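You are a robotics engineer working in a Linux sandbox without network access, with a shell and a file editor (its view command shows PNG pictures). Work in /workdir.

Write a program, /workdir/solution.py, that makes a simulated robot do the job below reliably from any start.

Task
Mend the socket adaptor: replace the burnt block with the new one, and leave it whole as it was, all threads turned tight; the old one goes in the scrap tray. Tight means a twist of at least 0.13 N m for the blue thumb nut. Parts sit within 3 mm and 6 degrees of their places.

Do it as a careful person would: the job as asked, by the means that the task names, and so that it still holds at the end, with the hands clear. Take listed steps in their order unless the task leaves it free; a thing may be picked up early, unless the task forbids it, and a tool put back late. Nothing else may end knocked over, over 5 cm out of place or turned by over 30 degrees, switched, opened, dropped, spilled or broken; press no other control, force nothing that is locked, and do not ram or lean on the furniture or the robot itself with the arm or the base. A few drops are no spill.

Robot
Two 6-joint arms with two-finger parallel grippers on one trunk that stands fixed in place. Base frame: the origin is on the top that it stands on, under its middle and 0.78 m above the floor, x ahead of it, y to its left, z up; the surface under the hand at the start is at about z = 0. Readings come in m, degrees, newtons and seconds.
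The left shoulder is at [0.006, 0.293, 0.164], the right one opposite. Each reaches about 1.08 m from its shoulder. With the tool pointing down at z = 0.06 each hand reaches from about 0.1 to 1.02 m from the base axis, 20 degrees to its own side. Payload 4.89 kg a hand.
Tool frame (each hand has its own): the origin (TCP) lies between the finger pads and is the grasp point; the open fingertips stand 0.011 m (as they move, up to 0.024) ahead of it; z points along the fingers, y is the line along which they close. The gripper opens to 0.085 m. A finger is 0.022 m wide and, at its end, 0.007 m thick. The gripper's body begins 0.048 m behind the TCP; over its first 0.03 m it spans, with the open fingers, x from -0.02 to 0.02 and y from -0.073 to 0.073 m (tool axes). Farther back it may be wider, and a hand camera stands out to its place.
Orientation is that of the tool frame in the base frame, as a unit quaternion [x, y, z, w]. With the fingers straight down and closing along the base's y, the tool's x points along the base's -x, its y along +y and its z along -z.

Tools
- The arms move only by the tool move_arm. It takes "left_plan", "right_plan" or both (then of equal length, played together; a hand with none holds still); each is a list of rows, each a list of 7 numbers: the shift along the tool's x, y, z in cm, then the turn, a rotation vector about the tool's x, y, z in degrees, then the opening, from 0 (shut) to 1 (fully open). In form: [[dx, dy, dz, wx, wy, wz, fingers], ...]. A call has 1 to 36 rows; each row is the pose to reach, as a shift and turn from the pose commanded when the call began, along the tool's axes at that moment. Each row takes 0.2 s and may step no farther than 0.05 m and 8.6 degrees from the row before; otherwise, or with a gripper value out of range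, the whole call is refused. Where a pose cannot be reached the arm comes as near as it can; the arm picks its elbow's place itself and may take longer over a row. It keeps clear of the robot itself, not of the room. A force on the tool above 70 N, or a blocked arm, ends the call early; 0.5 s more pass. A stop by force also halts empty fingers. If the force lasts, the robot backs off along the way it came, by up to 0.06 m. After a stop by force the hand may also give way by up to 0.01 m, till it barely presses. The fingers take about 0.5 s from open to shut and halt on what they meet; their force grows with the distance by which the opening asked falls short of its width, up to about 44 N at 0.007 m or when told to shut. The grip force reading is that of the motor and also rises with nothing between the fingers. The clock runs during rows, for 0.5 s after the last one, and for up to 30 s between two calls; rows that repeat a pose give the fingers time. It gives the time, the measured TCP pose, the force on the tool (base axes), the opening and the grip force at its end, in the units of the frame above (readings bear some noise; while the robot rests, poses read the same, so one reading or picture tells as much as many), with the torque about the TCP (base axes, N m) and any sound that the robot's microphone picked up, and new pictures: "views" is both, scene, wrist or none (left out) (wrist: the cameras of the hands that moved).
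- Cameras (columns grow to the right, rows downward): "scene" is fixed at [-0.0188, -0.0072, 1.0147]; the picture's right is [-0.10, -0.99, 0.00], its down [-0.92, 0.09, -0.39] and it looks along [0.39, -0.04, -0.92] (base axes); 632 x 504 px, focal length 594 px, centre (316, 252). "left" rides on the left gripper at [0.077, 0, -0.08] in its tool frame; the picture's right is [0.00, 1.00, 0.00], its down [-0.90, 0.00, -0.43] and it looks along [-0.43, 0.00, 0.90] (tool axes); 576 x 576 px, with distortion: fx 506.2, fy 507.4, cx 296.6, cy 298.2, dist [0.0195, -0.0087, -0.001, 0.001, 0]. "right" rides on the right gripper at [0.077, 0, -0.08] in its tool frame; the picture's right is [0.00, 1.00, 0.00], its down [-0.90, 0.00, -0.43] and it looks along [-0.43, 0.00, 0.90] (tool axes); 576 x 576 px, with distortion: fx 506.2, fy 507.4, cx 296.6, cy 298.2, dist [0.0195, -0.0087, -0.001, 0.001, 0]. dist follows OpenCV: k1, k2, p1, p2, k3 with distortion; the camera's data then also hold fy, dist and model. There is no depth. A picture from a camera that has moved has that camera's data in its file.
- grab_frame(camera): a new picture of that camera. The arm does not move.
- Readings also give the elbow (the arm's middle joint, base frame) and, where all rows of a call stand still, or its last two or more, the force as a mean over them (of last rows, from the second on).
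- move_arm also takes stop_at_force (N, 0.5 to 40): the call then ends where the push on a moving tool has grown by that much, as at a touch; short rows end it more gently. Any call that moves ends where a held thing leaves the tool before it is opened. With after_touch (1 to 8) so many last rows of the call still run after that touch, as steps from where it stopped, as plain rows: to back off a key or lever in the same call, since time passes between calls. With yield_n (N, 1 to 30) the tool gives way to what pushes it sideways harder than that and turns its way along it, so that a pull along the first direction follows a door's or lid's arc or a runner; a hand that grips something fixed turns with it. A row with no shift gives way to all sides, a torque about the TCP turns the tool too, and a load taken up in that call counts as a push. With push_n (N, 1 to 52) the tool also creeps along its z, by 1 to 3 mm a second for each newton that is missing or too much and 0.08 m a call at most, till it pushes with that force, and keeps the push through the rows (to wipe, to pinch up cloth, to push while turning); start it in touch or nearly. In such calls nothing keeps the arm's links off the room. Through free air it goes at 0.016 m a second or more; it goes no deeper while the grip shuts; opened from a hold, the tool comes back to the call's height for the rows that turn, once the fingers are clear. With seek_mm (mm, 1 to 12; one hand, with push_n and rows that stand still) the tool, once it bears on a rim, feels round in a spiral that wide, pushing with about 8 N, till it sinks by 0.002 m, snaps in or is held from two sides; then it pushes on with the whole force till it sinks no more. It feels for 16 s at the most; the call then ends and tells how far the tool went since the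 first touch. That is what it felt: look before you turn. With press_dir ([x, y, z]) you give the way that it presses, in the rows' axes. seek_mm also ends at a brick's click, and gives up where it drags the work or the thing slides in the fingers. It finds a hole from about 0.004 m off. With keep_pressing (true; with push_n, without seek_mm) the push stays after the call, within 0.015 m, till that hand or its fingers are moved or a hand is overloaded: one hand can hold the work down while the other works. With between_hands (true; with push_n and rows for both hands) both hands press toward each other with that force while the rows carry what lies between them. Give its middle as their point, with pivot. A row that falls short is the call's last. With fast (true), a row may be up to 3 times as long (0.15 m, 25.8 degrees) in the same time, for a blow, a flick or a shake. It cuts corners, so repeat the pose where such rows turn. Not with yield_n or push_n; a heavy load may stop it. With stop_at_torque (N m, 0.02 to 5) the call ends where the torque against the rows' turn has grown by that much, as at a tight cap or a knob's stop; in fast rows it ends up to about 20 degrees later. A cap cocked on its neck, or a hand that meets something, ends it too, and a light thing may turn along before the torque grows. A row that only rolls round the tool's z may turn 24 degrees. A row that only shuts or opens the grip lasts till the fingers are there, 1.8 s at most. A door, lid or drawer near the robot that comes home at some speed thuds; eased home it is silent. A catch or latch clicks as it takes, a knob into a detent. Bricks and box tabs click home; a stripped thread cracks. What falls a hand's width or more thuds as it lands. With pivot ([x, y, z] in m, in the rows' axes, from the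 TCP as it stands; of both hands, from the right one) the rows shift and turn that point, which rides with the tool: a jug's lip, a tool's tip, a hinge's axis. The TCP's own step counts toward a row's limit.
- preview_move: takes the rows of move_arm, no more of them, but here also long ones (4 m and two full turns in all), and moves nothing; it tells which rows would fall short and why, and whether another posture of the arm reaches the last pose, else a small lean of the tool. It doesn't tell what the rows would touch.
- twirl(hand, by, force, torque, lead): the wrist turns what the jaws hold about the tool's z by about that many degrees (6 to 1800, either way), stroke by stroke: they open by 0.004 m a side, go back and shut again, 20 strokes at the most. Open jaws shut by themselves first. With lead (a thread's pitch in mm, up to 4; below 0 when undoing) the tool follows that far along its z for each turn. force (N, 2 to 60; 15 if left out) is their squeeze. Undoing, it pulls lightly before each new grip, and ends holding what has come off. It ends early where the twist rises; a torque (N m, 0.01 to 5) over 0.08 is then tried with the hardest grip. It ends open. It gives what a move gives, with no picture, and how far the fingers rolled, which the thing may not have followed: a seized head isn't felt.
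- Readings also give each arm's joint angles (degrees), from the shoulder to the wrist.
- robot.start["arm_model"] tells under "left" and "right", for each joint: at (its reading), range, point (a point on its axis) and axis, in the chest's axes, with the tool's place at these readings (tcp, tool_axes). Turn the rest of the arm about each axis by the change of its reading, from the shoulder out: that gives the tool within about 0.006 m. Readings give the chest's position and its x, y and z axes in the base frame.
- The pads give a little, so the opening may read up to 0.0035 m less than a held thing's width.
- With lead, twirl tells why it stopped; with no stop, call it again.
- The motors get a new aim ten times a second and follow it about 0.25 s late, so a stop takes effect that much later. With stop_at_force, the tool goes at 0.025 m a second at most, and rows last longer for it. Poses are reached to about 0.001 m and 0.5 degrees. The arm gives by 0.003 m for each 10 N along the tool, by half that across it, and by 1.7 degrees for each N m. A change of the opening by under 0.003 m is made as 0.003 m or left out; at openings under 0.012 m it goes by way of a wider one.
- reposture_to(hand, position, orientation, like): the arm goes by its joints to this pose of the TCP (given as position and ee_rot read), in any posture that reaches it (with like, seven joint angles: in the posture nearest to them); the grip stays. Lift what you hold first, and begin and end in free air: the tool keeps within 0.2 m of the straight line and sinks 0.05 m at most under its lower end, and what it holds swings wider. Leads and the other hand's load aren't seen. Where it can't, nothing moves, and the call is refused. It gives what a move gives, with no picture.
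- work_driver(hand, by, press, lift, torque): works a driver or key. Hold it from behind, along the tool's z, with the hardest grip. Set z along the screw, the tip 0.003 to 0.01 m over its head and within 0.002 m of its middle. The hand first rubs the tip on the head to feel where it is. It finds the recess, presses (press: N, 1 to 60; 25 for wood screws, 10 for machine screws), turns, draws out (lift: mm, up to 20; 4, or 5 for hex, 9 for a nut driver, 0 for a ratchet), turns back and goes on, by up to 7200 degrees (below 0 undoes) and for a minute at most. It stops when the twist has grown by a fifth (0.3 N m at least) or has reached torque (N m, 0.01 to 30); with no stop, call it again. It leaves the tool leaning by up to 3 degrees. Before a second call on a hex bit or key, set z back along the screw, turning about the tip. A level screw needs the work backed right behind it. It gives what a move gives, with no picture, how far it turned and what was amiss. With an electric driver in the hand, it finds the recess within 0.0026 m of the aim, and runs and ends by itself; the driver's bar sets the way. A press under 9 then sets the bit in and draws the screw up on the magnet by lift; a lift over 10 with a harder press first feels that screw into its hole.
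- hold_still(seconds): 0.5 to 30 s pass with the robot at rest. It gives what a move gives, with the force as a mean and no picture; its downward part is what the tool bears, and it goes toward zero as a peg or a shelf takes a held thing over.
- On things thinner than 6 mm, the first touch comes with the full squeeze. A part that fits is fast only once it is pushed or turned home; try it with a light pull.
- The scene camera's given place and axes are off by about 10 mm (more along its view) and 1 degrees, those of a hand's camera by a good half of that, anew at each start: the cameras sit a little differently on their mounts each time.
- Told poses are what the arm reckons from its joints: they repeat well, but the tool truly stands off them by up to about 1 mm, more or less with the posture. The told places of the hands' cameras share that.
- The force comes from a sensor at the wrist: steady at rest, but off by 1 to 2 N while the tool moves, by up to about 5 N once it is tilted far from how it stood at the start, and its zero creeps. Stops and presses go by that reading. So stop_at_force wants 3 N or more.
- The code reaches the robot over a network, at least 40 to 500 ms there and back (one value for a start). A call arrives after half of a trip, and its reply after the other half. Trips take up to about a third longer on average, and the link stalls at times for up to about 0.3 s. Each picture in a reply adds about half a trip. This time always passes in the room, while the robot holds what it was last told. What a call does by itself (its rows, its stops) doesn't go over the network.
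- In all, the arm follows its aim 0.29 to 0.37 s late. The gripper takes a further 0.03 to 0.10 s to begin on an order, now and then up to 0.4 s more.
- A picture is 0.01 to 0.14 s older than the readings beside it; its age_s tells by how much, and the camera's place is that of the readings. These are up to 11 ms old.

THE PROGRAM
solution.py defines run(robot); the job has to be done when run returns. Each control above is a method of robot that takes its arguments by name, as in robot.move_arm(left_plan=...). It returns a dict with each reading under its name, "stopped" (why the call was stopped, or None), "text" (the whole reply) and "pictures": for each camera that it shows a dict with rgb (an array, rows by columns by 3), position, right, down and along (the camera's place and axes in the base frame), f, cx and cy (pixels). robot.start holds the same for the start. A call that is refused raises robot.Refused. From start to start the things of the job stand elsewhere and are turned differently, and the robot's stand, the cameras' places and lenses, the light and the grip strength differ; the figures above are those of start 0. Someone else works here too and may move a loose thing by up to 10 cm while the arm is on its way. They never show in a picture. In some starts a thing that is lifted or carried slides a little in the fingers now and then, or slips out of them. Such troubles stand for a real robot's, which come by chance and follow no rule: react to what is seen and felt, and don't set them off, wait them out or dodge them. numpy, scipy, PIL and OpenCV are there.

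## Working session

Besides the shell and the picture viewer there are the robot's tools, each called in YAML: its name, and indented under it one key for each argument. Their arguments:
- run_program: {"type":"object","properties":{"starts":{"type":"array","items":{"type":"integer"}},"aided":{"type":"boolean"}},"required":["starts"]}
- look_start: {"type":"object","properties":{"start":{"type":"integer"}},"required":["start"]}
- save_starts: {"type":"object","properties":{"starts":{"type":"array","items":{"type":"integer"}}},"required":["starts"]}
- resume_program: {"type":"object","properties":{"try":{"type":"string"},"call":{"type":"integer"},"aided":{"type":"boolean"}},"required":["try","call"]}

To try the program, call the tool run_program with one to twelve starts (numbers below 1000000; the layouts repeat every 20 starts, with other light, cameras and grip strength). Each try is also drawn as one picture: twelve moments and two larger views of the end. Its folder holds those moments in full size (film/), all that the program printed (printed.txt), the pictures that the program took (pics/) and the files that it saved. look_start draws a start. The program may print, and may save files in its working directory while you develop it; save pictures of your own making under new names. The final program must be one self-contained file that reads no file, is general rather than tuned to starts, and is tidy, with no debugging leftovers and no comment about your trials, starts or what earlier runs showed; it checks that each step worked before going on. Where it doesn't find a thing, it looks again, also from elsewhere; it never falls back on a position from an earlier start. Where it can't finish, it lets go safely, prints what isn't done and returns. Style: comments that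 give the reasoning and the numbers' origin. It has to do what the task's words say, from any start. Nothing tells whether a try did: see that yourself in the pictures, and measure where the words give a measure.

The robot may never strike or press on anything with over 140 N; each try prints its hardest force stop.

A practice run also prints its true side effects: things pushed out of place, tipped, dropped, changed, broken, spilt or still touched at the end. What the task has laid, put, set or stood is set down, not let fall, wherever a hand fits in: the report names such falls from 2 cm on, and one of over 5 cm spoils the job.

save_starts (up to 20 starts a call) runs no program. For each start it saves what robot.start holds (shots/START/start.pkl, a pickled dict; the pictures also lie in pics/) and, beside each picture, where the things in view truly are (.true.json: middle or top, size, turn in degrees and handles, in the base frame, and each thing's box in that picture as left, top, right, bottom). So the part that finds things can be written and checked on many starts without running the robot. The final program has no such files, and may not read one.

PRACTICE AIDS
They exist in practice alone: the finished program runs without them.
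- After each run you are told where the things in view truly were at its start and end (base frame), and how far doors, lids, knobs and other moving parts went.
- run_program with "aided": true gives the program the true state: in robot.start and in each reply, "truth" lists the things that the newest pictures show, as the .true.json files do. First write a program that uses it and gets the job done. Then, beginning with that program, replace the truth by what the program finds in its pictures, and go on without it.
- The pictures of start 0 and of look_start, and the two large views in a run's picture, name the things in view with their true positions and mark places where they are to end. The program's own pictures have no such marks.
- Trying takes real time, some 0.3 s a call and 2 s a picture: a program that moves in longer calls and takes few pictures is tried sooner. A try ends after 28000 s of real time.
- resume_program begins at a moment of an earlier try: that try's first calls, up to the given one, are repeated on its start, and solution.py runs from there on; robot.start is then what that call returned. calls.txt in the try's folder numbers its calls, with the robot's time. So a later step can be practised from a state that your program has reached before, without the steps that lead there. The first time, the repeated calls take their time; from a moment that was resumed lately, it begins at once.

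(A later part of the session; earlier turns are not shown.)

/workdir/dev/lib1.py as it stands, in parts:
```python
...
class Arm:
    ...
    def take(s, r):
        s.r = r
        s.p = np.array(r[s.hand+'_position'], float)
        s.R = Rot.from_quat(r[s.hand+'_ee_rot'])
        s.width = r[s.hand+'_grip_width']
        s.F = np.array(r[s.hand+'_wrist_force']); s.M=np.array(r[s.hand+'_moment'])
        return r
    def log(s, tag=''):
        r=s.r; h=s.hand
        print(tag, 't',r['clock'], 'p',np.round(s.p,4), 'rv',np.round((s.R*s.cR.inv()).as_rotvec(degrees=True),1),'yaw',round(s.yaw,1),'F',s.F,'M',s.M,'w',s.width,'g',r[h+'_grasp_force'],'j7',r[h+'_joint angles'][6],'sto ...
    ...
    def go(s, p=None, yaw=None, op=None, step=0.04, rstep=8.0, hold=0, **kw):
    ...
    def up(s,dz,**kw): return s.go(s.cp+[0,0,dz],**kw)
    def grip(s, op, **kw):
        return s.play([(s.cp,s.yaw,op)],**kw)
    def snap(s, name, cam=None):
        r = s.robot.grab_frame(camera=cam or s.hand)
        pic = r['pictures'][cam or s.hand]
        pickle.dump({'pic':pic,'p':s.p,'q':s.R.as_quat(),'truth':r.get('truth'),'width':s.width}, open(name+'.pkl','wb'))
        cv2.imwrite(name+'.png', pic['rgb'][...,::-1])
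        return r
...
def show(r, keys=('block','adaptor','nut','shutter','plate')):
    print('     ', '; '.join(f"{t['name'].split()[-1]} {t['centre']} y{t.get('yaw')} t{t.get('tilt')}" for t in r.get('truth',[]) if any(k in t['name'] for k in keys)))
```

View /tmp/s0.png

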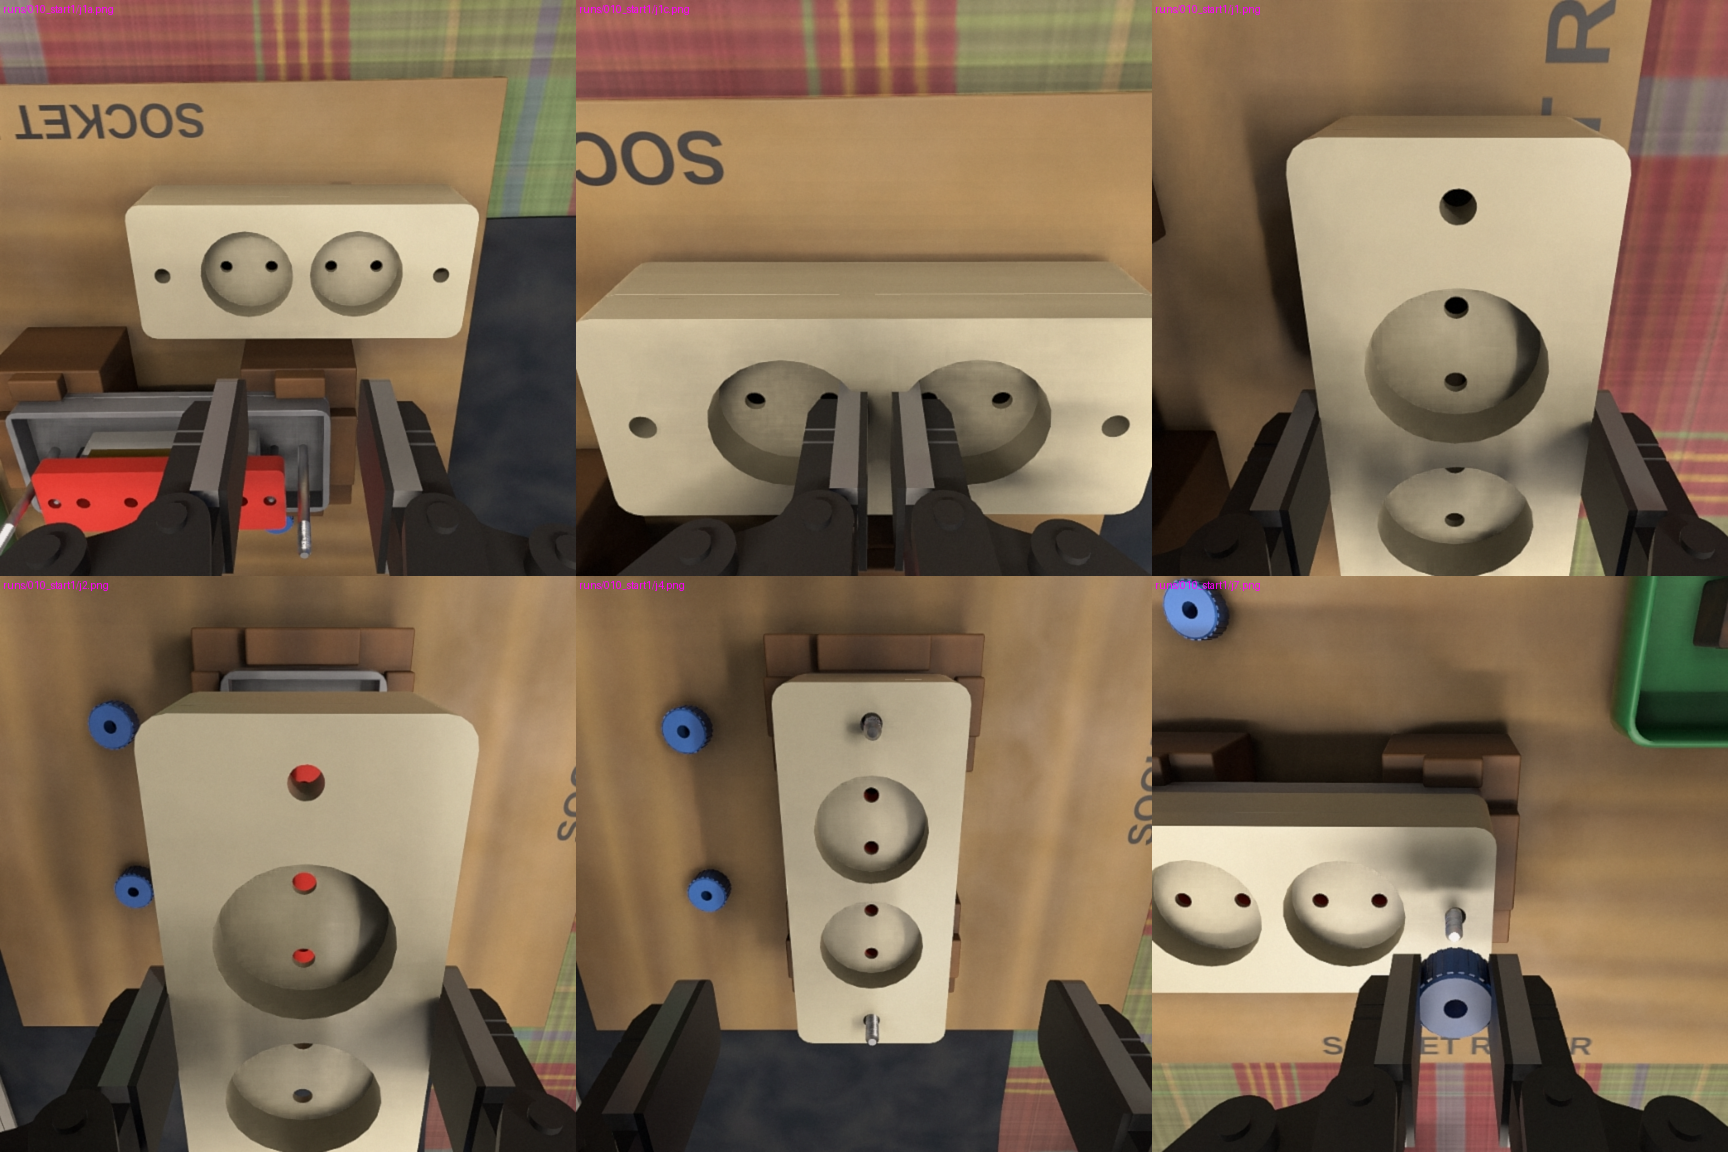

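```bash
cd /workdir && cat > dev/e10.py <<'EOF'
def run(robot):
    A = Arm(robot,'right'); A.open=0.0; A.log('start')
    xy=A.cp[:2].copy()
    seated=False
    for k in range(16):
        if k>0:
            A.grip(0.33); A.go([xy[0],xy[1],A.cp[2]]); A.go(yaw=205,rstep=23.6); A.grip(0.0)
        A.log('before')
        if k<2:
            for y in (150,95,40,-15,-70,-125):
                A.go(yaw=y,rstep=23.6,push_n=4,stop_at_torque=0.1); A.log('  part %d'%k); show(A.r,('nut','base'))
            A.up(0.003,hold=4); A.log('  pull'); show(A.r,('nut','base')); A.up(-0.003,hold=2)
        else:
            A.go(yaw=-125,rstep=23.6,push_n=4,stop_at_torque=0.08); A.log('turn %d'%k); show(A.snap('t%d'%k),('nut','base'))
        if A.r['stopped']:
            print(A.r['text']); break
    A.take(robot.hold_still(seconds=1)); A.log('still')
    A.grip(0.33); A.take(robot.hold_still(seconds=1)); A.log('open')
    A.go(yaw=150,rstep=23.6); A.grip(0.0); A.take(robot.hold_still(seconds=1)); A.log('regrip')
    for k in range(25):
        A.go(yaw=A.yaw-2,hold=3); A.log('step'); show(A.r,('nut','base'))
EOF
cat dev/lib1.py dev/e10.py > solution.py
```

```text
(no output)
```

resume_program:
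  try: "010_start1"
  call: 353
  aided: true

```text
start 1: the program ran to its end; ended at 646 s after 69 calls; force stops 0; side effects: adaptor cover is still touched; adaptor nut is still touched; picture: runs/011_start1/film.png
truly, at the start (base frame, m): new block middle [0.315, -0.145, 0.02], turned -90.0 degrees; socket adaptor cover middle [0.335, 0.04, 0.079], turned -90.0 degrees; blue thumb nut middle [0.335, 0.096, 0.102], turned -90.0 degrees; blue thumb nut middle [0.335, -0.016, 0.102], turned -90.0 degrees; scrap tray top [0.42, -0.145, 0.013], turned -90.0 degrees; spray head middle [0.624, -0.415, 0.111], turned 152.0 degrees; leaflet middle [0.63, 0.15, 0.133], turned -90.0 degrees; heat dial middle [0.674, -0.214, 0.101], turned to 0.0 degrees (shut 0.0, open 270.0); red iron middle [0.692, -0.171, 0.129], turned 150.0 degrees; spray trigger middle [0.657, -0.433, 0.162], turned to -0.0 degrees (shut 0.0, open 20.0); scrap tray middle [0.42, -0.145, 0.023], turned -90.0 degrees; purple spray bottle middle [0.621, -0.414, 0.081], turned 152.0 degrees; socket adaptor base middle [0.335, 0.04, 0.06], turned -90.0 degrees; socket repair board middle [0.345, -0.02, 0.028], turned -90.0 degrees
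truly, at the end (base frame, m): red guard plate middle [0.337, 0.04, 0.079], turned -90.0 degrees; socket adaptor cover middle [0.336, 0.039, 0.08], turned -90.0 degrees; blue thumb nut middle [0.421, 0.081, 0.015], turned -69.0 degrees; blue thumb nut middle [0.336, -0.016, 0.104], turned -4.0 degrees; burnt block middle [0.42, -0.145, 0.024], turned -90.0 degrees; scrap tray top [0.42, -0.145, 0.013], turned -90.0 degrees; socket adaptor base middle [0.336, 0.04, 0.06], turned -90.0 degrees; socket repair board middle [0.345, -0.02, 0.028], turned -90.0 degrees; scrap tray middle [0.42, -0.145, 0.023], turned -90.0 degrees; leaflet middle [0.63, 0.15, 0.133], turned -90.0 degrees; heat dial middle [0.674, -0.214, 0.101], turned to 0.0 degrees (shut 0.0, open 270.0); red iron middle [0.692, -0.171, 0.129], turned 150.0 degrees
truly, parts that move: heat dial turns from 0 (shut) to 270 (open) degrees: 0 at the start, 0 to 0 on the way, 0 at the end; spray trigger turns from 0 (shut) to 20 (open) degrees: -0 at the start, -0 to -0 on the way, -0 at the end
 g 45.3 j7 -78.9 stop None 
      nut [0.42, 0.081, 0.015] y-69.0 t0; nut [0.336, -0.016, 0.104] y14.0 t0; base [0.336, 0.04, 0.06] y-90.0 t0
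step t 633.0 p [ 0.3364 -0.0167  0.12  ] rv [-0.1  0.1  0.4] yaw 116.0 F [-1.5 -0.8  0.2] M [ 0.1  -0.07  0.03] w 0.0182 g 45.0 j7 -76.7 stop None 
      nut [0.42, 0.081, 0.015] y-69.0 t0; nut [0.336, -0.016, 0.104] y12.0 t0; base [0.336, 0.04, 0.06] y-90.0 t0
step t 634.6 p [ 0.3362 -0.0166  0.12  ] rv [-0.1  0.1  0.5] yaw 114.0 F [-1.5 -0.2  0.6] M [ 0.06 -0.06  0.07] w 0.0182 g 45.0 j7 -74.8 stop None 
      nut [0.421, 0.081, 0.015] y-69.0 t0; nut [0.336, -0.016, 0.104] y10.0 t0; base [0.336, 0.04, 0.06] y-90.0 t0
step t 636.1 p [ 0.3364 -0.0166  0.12  ] rv [-0.   0.2  0.6] yaw 112.0 F [-1.1 -0.3  0.5] M [ 0.01 -0.02  0.05] w 0.0182 g 45.0 j7 -72.9 stop None 
      nut [0.421, 0.081, 0.015] y-69.0 t0; nut [0.336, -0.016, 0.104] y8.0 t0; base [0.336, 0.04, 0.06] y-90.0 t0
step t 637.7 p [ 0.3362 -0.0165  0.12  ] rv [-0.1  0.1  0.6] yaw 110.0 F [-1.1 -0.6  0.5] M [ 0.09 -0.02  0.05] w 0.0182 g 44.0 j7 -70.9 stop None 
      nut [0.421, 0.081, 0.015] y-69.0 t0; nut [0.336, -0.016, 0.104] y6.0 t0; base [0.336, 0.04, 0.06] y-90.0 t0
step t 639.4 p [ 0.3363 -0.0165  0.12  ] rv [-0.1  0.1  0.4] yaw 108.0 F [-0.9 -0.4  0.2] M [ 0.05 -0.08  0.07] w 0.0182 g 44.9 j7 -68.8 stop None 
      nut [0.421, 0.081, 0.015] y-69.0 t0; nut [0.336, -0.016, 0.104] y4.0 t0; base [0.336, 0.04, 0.06] y-90.0 t0
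step t 641.0 p [ 0.3361 -0.0165  0.12  ] rv [-0.   0.2  0.4] yaw 106.0 F [-1.4  0.   0.1] M [ 0.   -0.07  0.07] w 0.0182 g 45.0 j7 -66.7 stop None 
      nut [0.421, 0.081, 0.015] y-69.0 t0; nut [0.336, -0.016, 0.104] y2.0 t0; base [0.336, 0.04, 0.06] y-90.0 t0
step t 642.5 p [ 0.3365 -0.0164  0.1201] rv [-0.   0.3  0.5] yaw 104.0 F [-3.  -1.5  0.6] M [ 0.05 -0.05  0.08] w 0.0182 g 44.7 j7 -64.9 stop None 
      nut [0.421, 0.081, 0.015] y-69.0 t0; nut [0.336, -0.016, 0.104] y0.0 t0; base [0.336, 0.04, 0.06] y-90.0 t0
step t 644.1 p [ 0.3362 -0.0164  0.12  ] rv [-0.  -0.   0.3] yaw 102.0 F [-0.5 -0.3  0.1] M [ 0.03 -0.04  0.06] w 0.0182 g 44.3 j7 -62.6 stop None 
      nut [0.421, 0.081, 0.015] y-69.0 t0; nut [0.336, -0.016, 0.104] y-2.0 t0; base [0.336, 0.04, 0.06] y-90.0 t0
step t 645.7 p [ 0.3364 -0.0163  0.1201] rv [-0.   0.2  0.4] yaw 100.0 F [-2.7 -1.2  1. ] M [0.   0.01 0.07] w 0.0182 g 44.9 j7 -60.7 stop None 
      nut [0.421, 0.081, 0.015] y-69.0 t0; nut [0.336, -0.016, 0.104] y-4.0 t0; base [0.336, 0.04, 0.06] y-90.0 t0
```

```bash
cd /workdir; R=runs/011_start1; cat $R/printed.txt | cut -c1-330; tail -2 $R/calls.txt
```

```text
start t 536.2 p [ 0.3363 -0.016   0.1314] rv [0. 0. 0.] yaw 205.0 F [-0.7  0.2  0.8] M [ 0.03 -0.05  0.  ] w 0.0176 g 44.7 j7 -165.4 stop stopped in row 5 (right hand): the force on the tool changed by as much as was asked; the commanded pose now lies on the row's line, as far along as the tool got 
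before t 536.2 p [ 0.3363 -0.016   0.1314] rv [0. 0. 0.] yaw 205.0 F [-0.7  0.2  0.8] M [ 0.03 -0.05  0.  ] w 0.0176 g 44.7 j7 -165.4 stop stopped in row 5 (right hand): the force on the tool changed by as much as was asked; the commanded pose now lies on the row's line, as far along as the tool got 
  part 0 t 537.5 p [ 0.3357 -0.0157  0.1294] rv [0. 0. 0.] yaw 150.1 F [-0.9 -0.3  0.4] M [ 0.05 -0.07  0.  ] w 0.0176 g 44.6 j7 -110.4 stop None 
      nut [0.42, 0.08, 0.015] y-69.0 t0; nut [0.336, -0.016, 0.11] y-97.0 t0; base [0.336, 0.04, 0.06] y-90.0 t0
  part 0 t 538.9 p [ 0.3357 -0.0159  0.1265] rv [0. 0. 0.] yaw 94.9 F [-3.7 -1.8  3.3] M [-0.02 -0.02  0.01] w 0.0176 g 44.8 j7 -55.1 stop None 
      nut [0.42, 0.08, 0.015] y-69.0 t0; nut [0.336, -0.016, 0.107] y-153.0 t0; base [0.336, 0.04, 0.06] y-90.0 t0
  part 0 t 540.3 p [ 0.3358 -0.016   0.1263] rv [0. 0. 0.] yaw 39.9 F [-3.4 -2.7  3.6] M [ 0.05  0.19 -0.01] w 0.0176 g 44.5 j7 -0.1 stop None 
      nut [0.42, 0.08, 0.015] y-69.0 t0; nut [0.336, -0.016, 0.107] y152.0 t0; base [0.336, 0.04, 0.06] y-90.0 t0
  part 0 t 541.6 p [ 0.3359 -0.0162  0.1262] rv [0. 0. 0.] yaw -15.1 F [-3.4 -2.3  3.8] M [0.04 0.17 0.  ] w 0.0176 g 44.9 j7 54.8 stop None 
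      nut [0.42, 0.08, 0.015] y-69.0 t0; nut [0.336, -0.016, 0.106] y97.0 t0; base [0.336, 0.04, 0.06] y-90.0 t0
  part 0 t 543.0 p [ 0.3359 -0.0164  0.1261] rv [0. 0. 0.] yaw -70.0 F [-3.8 -2.3  3.6] M [ 0.04  0.03 -0.01] w 0.0176 g 44.9 j7 109.7 stop None 
      nut [0.42, 0.08, 0.015] y-69.0 t0; nut [0.336, -0.016, 0.106] y42.0 t0; base [0.336, 0.04, 0.06] y-90.0 t0
  part 0 t 544.3 p [ 0.3353 -0.0164  0.1261] rv [0. 0. 0.] yaw -124.9 F [-4.1 -2.2  4.2] M [0.05 0.12 0.01] w 0.0176 g 44.3 j7 164.7 stop None 
      nut [0.42, 0.08, 0.015] y-69.0 t0; nut [0.336, -0.016, 0.106] y-12.0 t0; base [0.336, 0.04, 0.06] y-90.0 t0
  pull t 546.1 p [ 0.3353 -0.0161  0.1267] rv [-0.1 -0.1 -0.1] yaw -124.9 F [-3.6 -0.9 -1.1] M [-0.04  0.13 -0.04] w 0.0176 g 44.8 j7 164.9 stop None 
      nut [0.42, 0.08, 0.015] y-69.0 t0; nut [0.336, -0.016, 0.107] y-13.0 t0; base [0.336, 0.04, 0.06] y-90.0 t0
before t 554.7 p [ 0.3369 -0.0154  0.1247] rv [ 0.1 -0.4  0.1] yaw 205.0 F [-1.  -0.5  0.5] M [ 0.09 -0.05 -0.05] w 0.0189 g 44.3 j7 -165.2 stop None 
  part 1 t 556.0 p [ 0.337  -0.0164  0.1245] rv [0. 0. 0.] yaw 150.0 F [-0.4 -3.6  3.5] M [-0.18 -0.09  0.03] w 0.0189 g 45.3 j7 -110.2 stop None 
      nut [0.42, 0.08, 0.015] y-69.0 t0; nut [0.336, -0.015, 0.106] y-67.0 t0; base [0.336, 0.041, 0.06] y-90.0 t0
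  part 1 t 557.4 p [ 0.3364 -0.0172  0.1244] rv [0. 0. 0.] yaw 94.9 F [-5.7 -7.   4.6] M [-0.18  0.16  0.01] w 0.0189 g 44.4 j7 -55.4 stop None 
      nut [0.42, 0.08, 0.015] y-69.0 t0; nut [0.336, -0.015, 0.106] y-122.0 t0; base [0.336, 0.041, 0.06] y-90.0 t0
  part 1 t 558.9 p [ 0.3351 -0.0163  0.1246] rv [0. 0. 0.] yaw 39.9 F [-5.5 -2.9  2.1] M [-0.04  0.27 -0.01] w 0.0189 g 44.4 j7 -0.4 stop None 
      nut [0.42, 0.081, 0.015] y-69.0 t0; nut [0.336, -0.015, 0.106] y-177.0 t1; base [0.336, 0.041, 0.06] y-90.0 t1
  part 1 t 560.2 p [ 0.3356 -0.0153  0.125 ] rv [0. 0. 0.] yaw -14.7 F [-6.3  0.1  4.5] M [0.   0.17 0.01] w 0.0189 g 44.5 j7 54.5 stop None 
      nut [0.42, 0.081, 0.015] y-69.0 t0; nut [0.337, -0.016, 0.106] y129.0 t2; base [0.336, 0.041, 0.061] y-90.0 t2
  part 1 t 561.6 p [ 0.3359 -0.0152  0.1247] rv [0. 0. 0.] yaw -70.2 F [-4.1 -0.9  3. ] M [-0.08  0.11  0.  ] w 0.0189 g 45.0 j7 110.2 stop None 
      nut [0.42, 0.081, 0.015] y-69.0 t0; nut [0.337, -0.017, 0.106] y73.0 t2; base [0.336, 0.04, 0.062] y-90.0 t2
  part 1 t 562.9 p [ 0.3367 -0.0151  0.1238] rv [0. 0. 0.] yaw -125.0 F [-2.9  2.   2.7] M [0.01 0.21 0.  ] w 0.0189 g 44.7 j7 164.7 stop None 
      nut [0.42, 0.081, 0.015] y-69.0 t0; nut [0.336, -0.016, 0.106] y19.0 t1; base [0.336, 0.04, 0.061] y-90.0 t1
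  pull t 564.7 p [ 0.337  -0.0152  0.1258] rv [ 0.1  0.1 -0. ] yaw -125.0 F [-1.4  0.  -1.9] M [-0.08  0.08 -0.04] w 0.0189 g 45.1 j7 164.7 stop None 
      nut [0.42, 0.081, 0.015] y-69.0 t0; nut [0.336, -0.016, 0.108] y19.0 t0; base [0.336, 0.04, 0.062] y-90.0 t0
before t 572.6 p [ 0.3371 -0.0158  0.1236] rv [ 0.4 -0.4  0.3] yaw 205.0 F [ 0.  -0.3  0.6] M [ 0.06  0.   -0.01] w 0.0189 g 45.1 j7 -165.6 stop None 
turn 2 t 577.9 p [ 0.3366 -0.0158  0.1233] rv [0. 0. 0.] yaw -125.1 F [-1.2  2.5  2.5] M [ 0.13  0.08 -0.01] w 0.0189 g 45.5 j7 164.7 stop None 
      nut [0.42, 0.081, 0.015] y-69.0 t0; nut [0.336, -0.017, 0.105] y48.0 t0; base [0.336, 0.039, 0.061] y-90.0 t0
before t 585.4 p [ 0.3367 -0.0162  0.122 ] rv [-0.1 -0.5 -0. ] yaw 205.0 F [-1.3  1.6  1. ] M [ 0.1  -0.04 -0.02] w 0.0176 g 44.8 j7 -165.1 stop None 
turn 3 t 589.9 p [ 0.3365 -0.0157  0.1211] rv [0. 0. 0.] yaw -124.8 F [-0.8  2.1  2.5] M [ 0.3  -0.02  0.01] w 0.0176 g 45.1 j7 164.6 stop None 
      nut [0.42, 0.081, 0.015] y-69.0 t0; nut [0.336, -0.016, 0.104] y78.0 t0; base [0.336, 0.04, 0.06] y-90.0 t0
before t 596.7 p [ 0.3366 -0.0162  0.1199] rv [ 0.  -0.2  0.2] yaw 205.0 F [-0.7  1.8  1.7] M [ 0.14 -0.01 -0.02] w 0.0189 g 44.7 j7 -165.5 stop None 
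turn 4 t 598.0 p [ 0.3367 -0.0164  0.1199] rv [0. 0. 0.] yaw 173.2 F [-0.4  0.7  1.2] M [ 0.07 -0.04 -0.05] w 0.0189 g 44.9 j7 -133.4 stop stopped in row 3 (right hand): the torque grew by the amount asked; the commanded pose is now the measured one 
      nut [0.42, 0.081, 0.015] y-69.0 t0; nut [0.336, -0.016, 0.104] y46.0 t0; base [0.335, 0.04, 0.06] y-89.0 t0
clock: 598.0
left_position: [0.5038, 0.247, 0.3377]
left_ee_rot: [0.0, 1.0, 0.0, 0.0]
left_wrist_force: [0.3, 0.1, -0.2]
left_moment: [-0.01, 0.06, 0.01]
left_grip_width: 0.0851
left_grasp_force: 0.1
left_joint angles: [4.9, -4.7, 0.0, 95.9, 91.2, 90.0, 4.9]
left_elbow: [0.0249, 0.4159, 0.5878]
right_position: [0.3367, -0.0164, 0.1199]
right_ee_rot: [0.998, -0.059, 0.001, 0.0]
right_wrist_force: [-0.4, 0.7, 1.2]
right_moment: [0.07, -0.04, -0.05]
right_grip_width: 0.0189
right_grasp_force: 44.9
right_joint angles: [39.7, 6.6, 0.0, 118.3, 125.0, 90.1, -133.4]
right_elbow: [0.093, -0.3829, 0.586]
right joints allow a turn about the tool's z of: [300.0, -40.0]
chest position: [-0.0, -0.0, 0.1641]
chest axes: [[1.0, 0.0, 0.0], [0.0, 1.0, 0.0], [0.0, 0.0, 1.0]]
stopped in row 3 (right hand): the torque grew by the amount asked; the commanded pose is now the measured one
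still t 599.7 p [ 0.3367 -0.0164  0.1199] rv [-0.  -0.1  0.3] yaw 173.2 F [-0.4  0.8  0.3] M [ 0.04 -0.02 -0.04] w 0.0189 g 45.0 j7 -133.9 stop None 
open t 602.9 p [ 0.3367 -0.0164  0.1198] rv [-0.  -0.2  0.3] yaw 173.2 F [-0.3 -0.5  0.3] M [ 0.06 -0.04 -0.03] w 0.0285 g 0.1 j7 -133.9 stop None 
regrip t 606.6 p [ 0.3366 -0.0164  0.1199] rv [-0.  -0.1  0.3] yaw 150.0 F [-1.1 -0.8  0.6] M [ 0.1  -0.04 -0.01] w 0.0182 g 44.9 j7 -110.6 stop None 
step t 608.1 p [ 0.3366 -0.0165  0.1199] rv [-0.  -0.1  0.4] yaw 148.0 F [-0.4 -0.5  0.1] M [ 0.04 -0.07 -0.02] w 0.0182 g 44.6 j7 -108.6 stop None 
      nut [0.42, 0.081, 0.015] y-69.0 t0; nut [0.336, -0.016, 0.104] y44.0 t0; base [0.335, 0.04, 0.06] y-90.0 t0
step t 609.7 p [ 0.3365 -0.0165  0.1199] rv [-0.  -0.1  0.3] yaw 146.0 F [0.1 0.  0.4] M [-0.02  0.    0.01] w 0.0182 g 44.5 j7 -106.6 stop None 
      nut [0.42, 0.081, 0.015] y-69.0 t0; nut [0.336, -0.016, 0.104] y42.0 t0; base [0.335, 0.04, 0.06] y-90.0 t0
step t 611.2 p [ 0.3365 -0.0165  0.1199] rv [-0.  -0.1  0.4] yaw 144.0 F [-0.1 -0.4  0.3] M [0.03 0.03 0.  ] w 0.0182 g 44.8 j7 -104.6 stop None 
      nut [0.42, 0.081, 0.015] y-69.0 t0; nut [0.336, -0.016, 0.104] y40.0 t0; base [0.335, 0.04, 0.06] y-90.0 t0
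step t 612.8 p [ 0.3365 -0.0165  0.1198] rv [-0.  -0.1  0.3] yaw 142.0 F [-0.5 -0.9  0.7] M [ 0.1  -0.05 -0.01] w 0.0182 g 44.1 j7 -102.6 stop None 
      nut [0.42, 0.081, 0.015] y-69.0 t0; nut [0.336, -0.016, 0.104] y38.0 t0; base [0.335, 0.04, 0.06] y-90.0 t0
step t 614.4 p [ 0.3365 -0.0165  0.1198] rv [-0.  -0.1  0.2] yaw 140.0 F [-0.4 -0.6  0.3] M [ 0.06 -0.06 -0.02] w 0.0182 g 44.9 j7 -100.4 stop None 
      nut [0.42, 0.081, 0.015] y-69.0 t0; nut [0.336, -0.016, 0.104] y36.0 t0; base [0.335, 0.04, 0.06] y-90.0 t0
step t 615.9 p [ 0.3364 -0.0165  0.1198] rv [-0.  -0.1  0.2] yaw 138.0 F [-0.4 -0.5  0.2] M [ 0.08 -0.02 -0.01] w 0.0182 g 45.2 j7 -98.5 stop None 
      nut [0.42, 0.081, 0.015] y-69.0 t0; nut [0.336, -0.016, 0.104] y34.0 t0; base [0.336, 0.04, 0.06] y-90.0 t0
step t 617.5 p [ 0.3364 -0.0165  0.1198] rv [-0.  -0.1  0.2] yaw 136.0 F [-0.3 -0.6  0.3] M [ 0.08 -0.03  0.  ] w 0.0182 g 44.7 j7 -96.5 stop None 
      nut [0.42, 0.081, 0.015] y-69.0 t0; nut [0.336, -0.016, 0.104] y32.0 t0; base [0.336, 0.04, 0.06] y-90.0 t0
step t 619.0 p [ 0.3363 -0.0165  0.1198] rv [-0.  -0.1  0.4] yaw 134.0 F [-0.4 -0.6  0.1] M [ 0.08 -0.06  0.02] w 0.0182 g 45.1 j7 -94.5 stop None 
      nut [0.42, 0.081, 0.015] y-69.0 t0; nut [0.336, -0.016, 0.104] y30.0 t0; base [0.336, 0.04, 0.06] y-90.0 t0
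step t 620.6 p [ 0.3363 -0.0165  0.1198] rv [-0.  -0.1  0.4] yaw 132.0 F [-0.4 -0.4  0.2] M [ 0.06 -0.03  0.02] w 0.0182 g 45.2 j7 -92.5 stop None 
      nut [0.42, 0.081, 0.015] y-69.0 t0; nut [0.336, -0.016, 0.104] y28.0 t0; base [0.336, 0.04, 0.06] y-90.0 t0
step t 622.1 p [ 0.3362 -0.0165  0.1198] rv [-0.2 -0.1  0.3] yaw 130.0 F [-0.5 -0.5  0.3] M [ 0.05 -0.01  0.  ] w 0.0182 g 45.0 j7 -90.6 stop None 
      nut [0.42, 0.081, 0.015] y-69.0 t0; nut [0.336, -0.016, 0.104] y26.0 t0; base [0.336, 0.04, 0.06] y-90.0 t0
step t 623.7 p [ 0.3362 -0.0165  0.1198] rv [-0.1 -0.1  0.3] yaw 128.0 F [-0.4 -0.8  0.6] M [0.09 0.01 0.02] w 0.0182 g 45.3 j7 -88.6 stop None 
      nut [0.42, 0.081, 0.015] y-69.0 t0; nut [0.336, -0.016, 0.104] y24.0 t0; base [0.336, 0.04, 0.06] y-90.0 t0
step t 625.2 p [ 0.3362 -0.0164  0.1198] rv [-0.1 -0.1  0.4] yaw 126.0 F [-0.6 -0.4  0.3] M [ 0.09 -0.08  0.02] w 0.0182 g 44.7 j7 -86.6 stop None 
      nut [0.42, 0.081, 0.015] y-69.0 t0; nut [0.336, -0.016, 0.104] y22.0 t0; base [0.336, 0.04, 0.06] y-90.0 t0
step t 626.8 p [ 0.336  -0.0163  0.12  ] rv [-0.1 -0.1  0.5] yaw 124.0 F [-1.  -0.3  0.5] M [ 0.05 -0.07  0.04] w 0.0182 g 44.8 j7 -84.6 stop None 
      nut [0.42, 0.081, 0.015] y-69.0 t0; nut [0.336, -0.016, 0.104] y20.0 t0; base [0.336, 0.04, 0.06] y-90.0 t0
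step t 628.4 p [ 0.3364 -0.0162  0.12  ] rv [-0.1 -0.1  0.5] yaw 122.0 F [-0.6 -0.7  0.3] M [ 0.06 -0.01  0.02] w 0.0182 g 44.2 j7 -82.7 stop None 
      nut [0.42, 0.081, 0.015] y-69.0 t0; nut [0.336, -0.016, 0.104] y18.0 t0; base [0.336, 0.04, 0.06] y-90.0 t0
step t 629.9 p [ 0.3363 -0.0162  0.12  ] rv [-0.  -0.   0.5] yaw 120.0 F [-1.2 -0.5  0.3] M [ 0.06 -0.08  0.05] w 0.0182 g 44.6 j7 -80.8 stop None 
      nut [0.42, 0.081, 0.015] y-69.0 t0; nut [0.336, -0.016, 0.104] y16.0 t0; base [0.336, 0.04, 0.06] y-90.0 t0
step t 631.5 p [ 0.3361 -0.0162  0.12  ] rv [-0.  -0.   0.7] yaw 118.0 F [-1.4 -0.2  0.2] M [ 0.06 -0.07  0.05] w 0.0182 g 45.3 j7 -78.9 stop None 
      nut [0.42, 0.081, 0.015] y-69.0 t0; nut [0.336, -0.016, 0.104] y14.0 t0; base [0.336, 0.04, 0.06] y-90.0 t0
step t 633.0 p [ 0.3364 -0.0167  0.12  ] rv [-0.1  0.1  0.4] yaw 116.0 F [-1.5 -0.8  0.2] M [ 0.1  -0.07  0.03] w 0.0182 g 45.0 j7 -76.7 stop None 
      nut [0.42, 0.081, 0.015] y-69.0 t0; nut [0.336, -0.016, 0.104] y12.0 t0; base [0.336, 0.04, 0.06] y-90.0 t0
step t 634.6 p [ 0.3362 -0.0166  0.12  ] rv [-0.1  0.1  0.5] yaw 114.0 F [-1.5 -0.2  0.6] M [ 0.06 -0.06  0.07] w 0.0182 g 45.0 j7 -74.8 stop None 
      nut [0.421, 0.081, 0.015] y-69.0 t0; nut [0.336, -0.016, 0.104] y10.0 t0; base [0.336, 0.04, 0.06] y-90.0 t0
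step t 636.1 p [ 0.3364 -0.0166  0.12  ] rv [-0.   0.2  0.6] yaw 112.0 F [-1.1 -0.3  0.5] M [ 0.01 -0.02  0.05] w 0.0182 g 45.0 j7 -72.9 stop None 
      nut [0.421, 0.081, 0.015] y-69.0 t0; nut [0.336, -0.016, 0.104] y8.0 t0; base [0.336, 0.04, 0.06] y-90.0 t0
step t 637.7 p [ 0.3362 -0.0165  0.12  ] rv [-0.1  0.1  0.6] yaw 110.0 F [-1.1 -0.6  0.5] M [ 0.09 -0.02  0.05] w 0.0182 g 44.0 j7 -70.9 stop None 
      nut [0.421, 0.081, 0.015] y-69.0 t0; nut [0.336, -0.016, 0.104] y6.0 t0; base [0.336, 0.04, 0.06] y-90.0 t0
step t 639.4 p [ 0.3363 -0.0165  0.12  ] rv [-0.1  0.1  0.4] yaw 108.0 F [-0.9 -0.4  0.2] M [ 0.05 -0.08  0.07] w 0.0182 g 44.9 j7 -68.8 stop None 
      nut [0.421, 0.081, 0.015] y-69.0 t0; nut [0.336, -0.016, 0.104] y4.0 t0; base [0.336, 0.04, 0.06] y-90.0 t0
step t 641.0 p [ 0.3361 -0.0165  0.12  ] rv [-0.   0.2  0.4] yaw 106.0 F [-1.4  0.   0.1] M [ 0.   -0.07  0.07] w 0.0182 g 45.0 j7 -66.7 stop None 
      nut [0.421, 0.081, 0.015] y-69.0 t0; nut [0.336, -0.016, 0.104] y2.0 t0; base [0.336, 0.04, 0.06] y-90.0 t0
step t 642.5 p [ 0.3365 -0.0164  0.1201] rv [-0.   0.3  0.5] yaw 104.0 F [-3.  -1.5  0.6] M [ 0.05 -0.05  0.08] w 0.0182 g 44.7 j7 -64.9 stop None 
      nut [0.421, 0.081, 0.015] y-69.0 t0; nut [0.336, -0.016, 0.104] y0.0 t0; base [0.336, 0.04, 0.06] y-90.0 t0
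step t 644.1 p [ 0.3362 -0.0164  0.12  ] rv [-0.  -0.   0.3] yaw 102.0 F [-0.5 -0.3  0.1] M [ 0.03 -0.04  0.06] w 0.0182 g 44.3 j7 -62.6 stop None 
      nut [0.421, 0.081, 0.015] y-69.0 t0; nut [0.336, -0.016, 0.104] y-2.0 t0; base [0.336, 0.04, 0.06] y-90.0 t0
step t 645.7 p [ 0.3364 -0.0163  0.1201] rv [-0.   0.2  0.4] yaw 100.0 F [-2.7 -1.2  1. ] M [0.   0.01 0.07] w 0.0182 g 44.9 j7 -60.7 stop None 
      nut [0.421, 0.081, 0.015] y-69.0 t0; nut [0.336, -0.016, 0.104] y-4.0 t0; base [0.336, 0.04, 0.06] y-90.0 t0
421 644.1 s move_arm
422 645.7 s move_arm
```

```bash
cd /workdir; ls; ls dev runs; cat dev/lib1.py; nproc; free -g
```

```text
dev
pics
runs
shots
solution.py
start0
dev:
e1.py
e10.py
e2.py
e3.py
e4.py
e5.py
e6.py
e7.py
e8.py
e9.py
lib0.py
lib1.py
sheet.py

runs:
002_start1
003_start1
004_start1
005_start1
006_start1
007_start1
008_start1
009_start1
010_start1
011_start1
import numpy as np, cv2, pickle, json
from scipy.spatial.transform import Rotation as Rot

def down(yaw, lean=0.0):
    return Rot.from_euler('z', yaw, degrees=True) * Rot.from_quat([0,1,0,0]) * Rot.from_euler('y', lean, degrees=True)

class Arm:
    def __init__(s, robot, hand):
        s.robot, s.hand = robot, hand
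        s.take(robot.start); s.open = min(1.0, s.width/0.085); s.sync()
        if s.r[hand+'_grasp_force']>10: s.open=0.0
    def sync(s):
        s.cp, s.cR = s.p.copy(), s.R
        j=s.r[s.hand+'_joint angles']
        y=np.degrees((s.R*down(0).inv()).as_euler('zyx')[0])
        y0=j[0]-j[6] if s.hand=='right' else j[6]-j[0]
        s.yaw=y+360*round((y0-y)/360)
    def take(s, r):
        s.r = r
        s.p = np.array(r[s.hand+'_position'], float)
        s.R = Rot.from_quat(r[s.hand+'_ee_rot'])
        s.width = r[s.hand+'_grip_width']
        s.F = np.array(r[s.hand+'_wrist_force']); s.M=np.array(r[s.hand+'_moment'])
        return r
    def log(s, tag=''):
        r=s.r; h=s.hand
        print(tag, 't',r['clock'], 'p',np.round(s.p,4), 'rv',np.round((s.R*s.cR.inv()).as_rotvec(degrees=True),1),'yaw',round(s.yaw,1),'F',s.F,'M',s.M,'w',s.width,'g',r[h+'_grasp_force'],'j7',r[h+'_joint angles'][6],'stop',r['stopped'], [l for l in r['text'].split('\n') if not l.startswith(('left','right','chest','clock','stopped'))] or '')
    def play(s, poses, **kw):
        """poses: list of (p, yaw, opening)"""
        rows=[]
        for p,yaw,op in poses:
            rows.append([float(x) for x in (*(s.cR.inv().apply(np.array(p)-s.cp)*100), *(s.cR.inv()*down(yaw)).as_rotvec(degrees=True), op)])
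        r = s.take(s.robot.move_arm(**{s.hand+'_plan': rows}, **kw))
        s.open=poses[-1][2]
        if r['stopped'] or 'push_n' in kw or 'yield_n' in kw: s.sync()
        else: s.cp, s.cR, s.yaw = np.array(poses[-1][0],float), down(poses[-1][1]), poses[-1][1]
        return r
    def go(s, p=None, yaw=None, op=None, step=0.04, rstep=8.0, hold=0, **kw):
        p = s.cp.copy() if p is None else np.array(p,float)
        yaw = s.yaw if yaw is None else yaw
        op = s.open if op is None else op
        while True:
            d=p-s.cp; w=yaw-s.yaw
            n = int(max(1, np.ceil(np.linalg.norm(d)/step), np.ceil(abs(w)/rstep)))
            m = min(n, 36-hold)
            poses=[(s.cp+d*k/n, s.yaw+w*k/n, op) for k in range(1,m+1)]
            r=s.play(poses+[poses[-1]]*hold, **kw)
            if m == n or r['stopped']: return r
    def up(s,dz,**kw): return s.go(s.cp+[0,0,dz],**kw)
    def grip(s, op, **kw):
        return s.play([(s.cp,s.yaw,op)],**kw)
    def snap(s, name, cam=None):
        r = s.robot.grab_frame(camera=cam or s.hand)
        pic = r['pictures'][cam or s.hand]
        pickle.dump({'pic':pic,'p':s.p,'q':s.R.as_quat(),'truth':r.get('truth'),'width':s.width}, open(name+'.pkl','wb'))
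        cv2.imwrite(name+'.png', pic['rgb'][...,::-1])
        return r
def truth(r, name):
    return [x for x in r['truth'] if name in x['name']]
def show(r, keys=('block','adaptor','nut','shutter','plate')):
    print('     ', '; '.join(f"{t['name'].split()[-1]} {t['centre']} y{t.get('yaw')} t{t.get('tilt')}" for t in r.get('truth',[]) if any(k in t['name'] for k in keys)))
2
               total        used        free      shared  buff/cache   available
Mem:               3           0           3           0           0           3
Swap:              0           0           0
```

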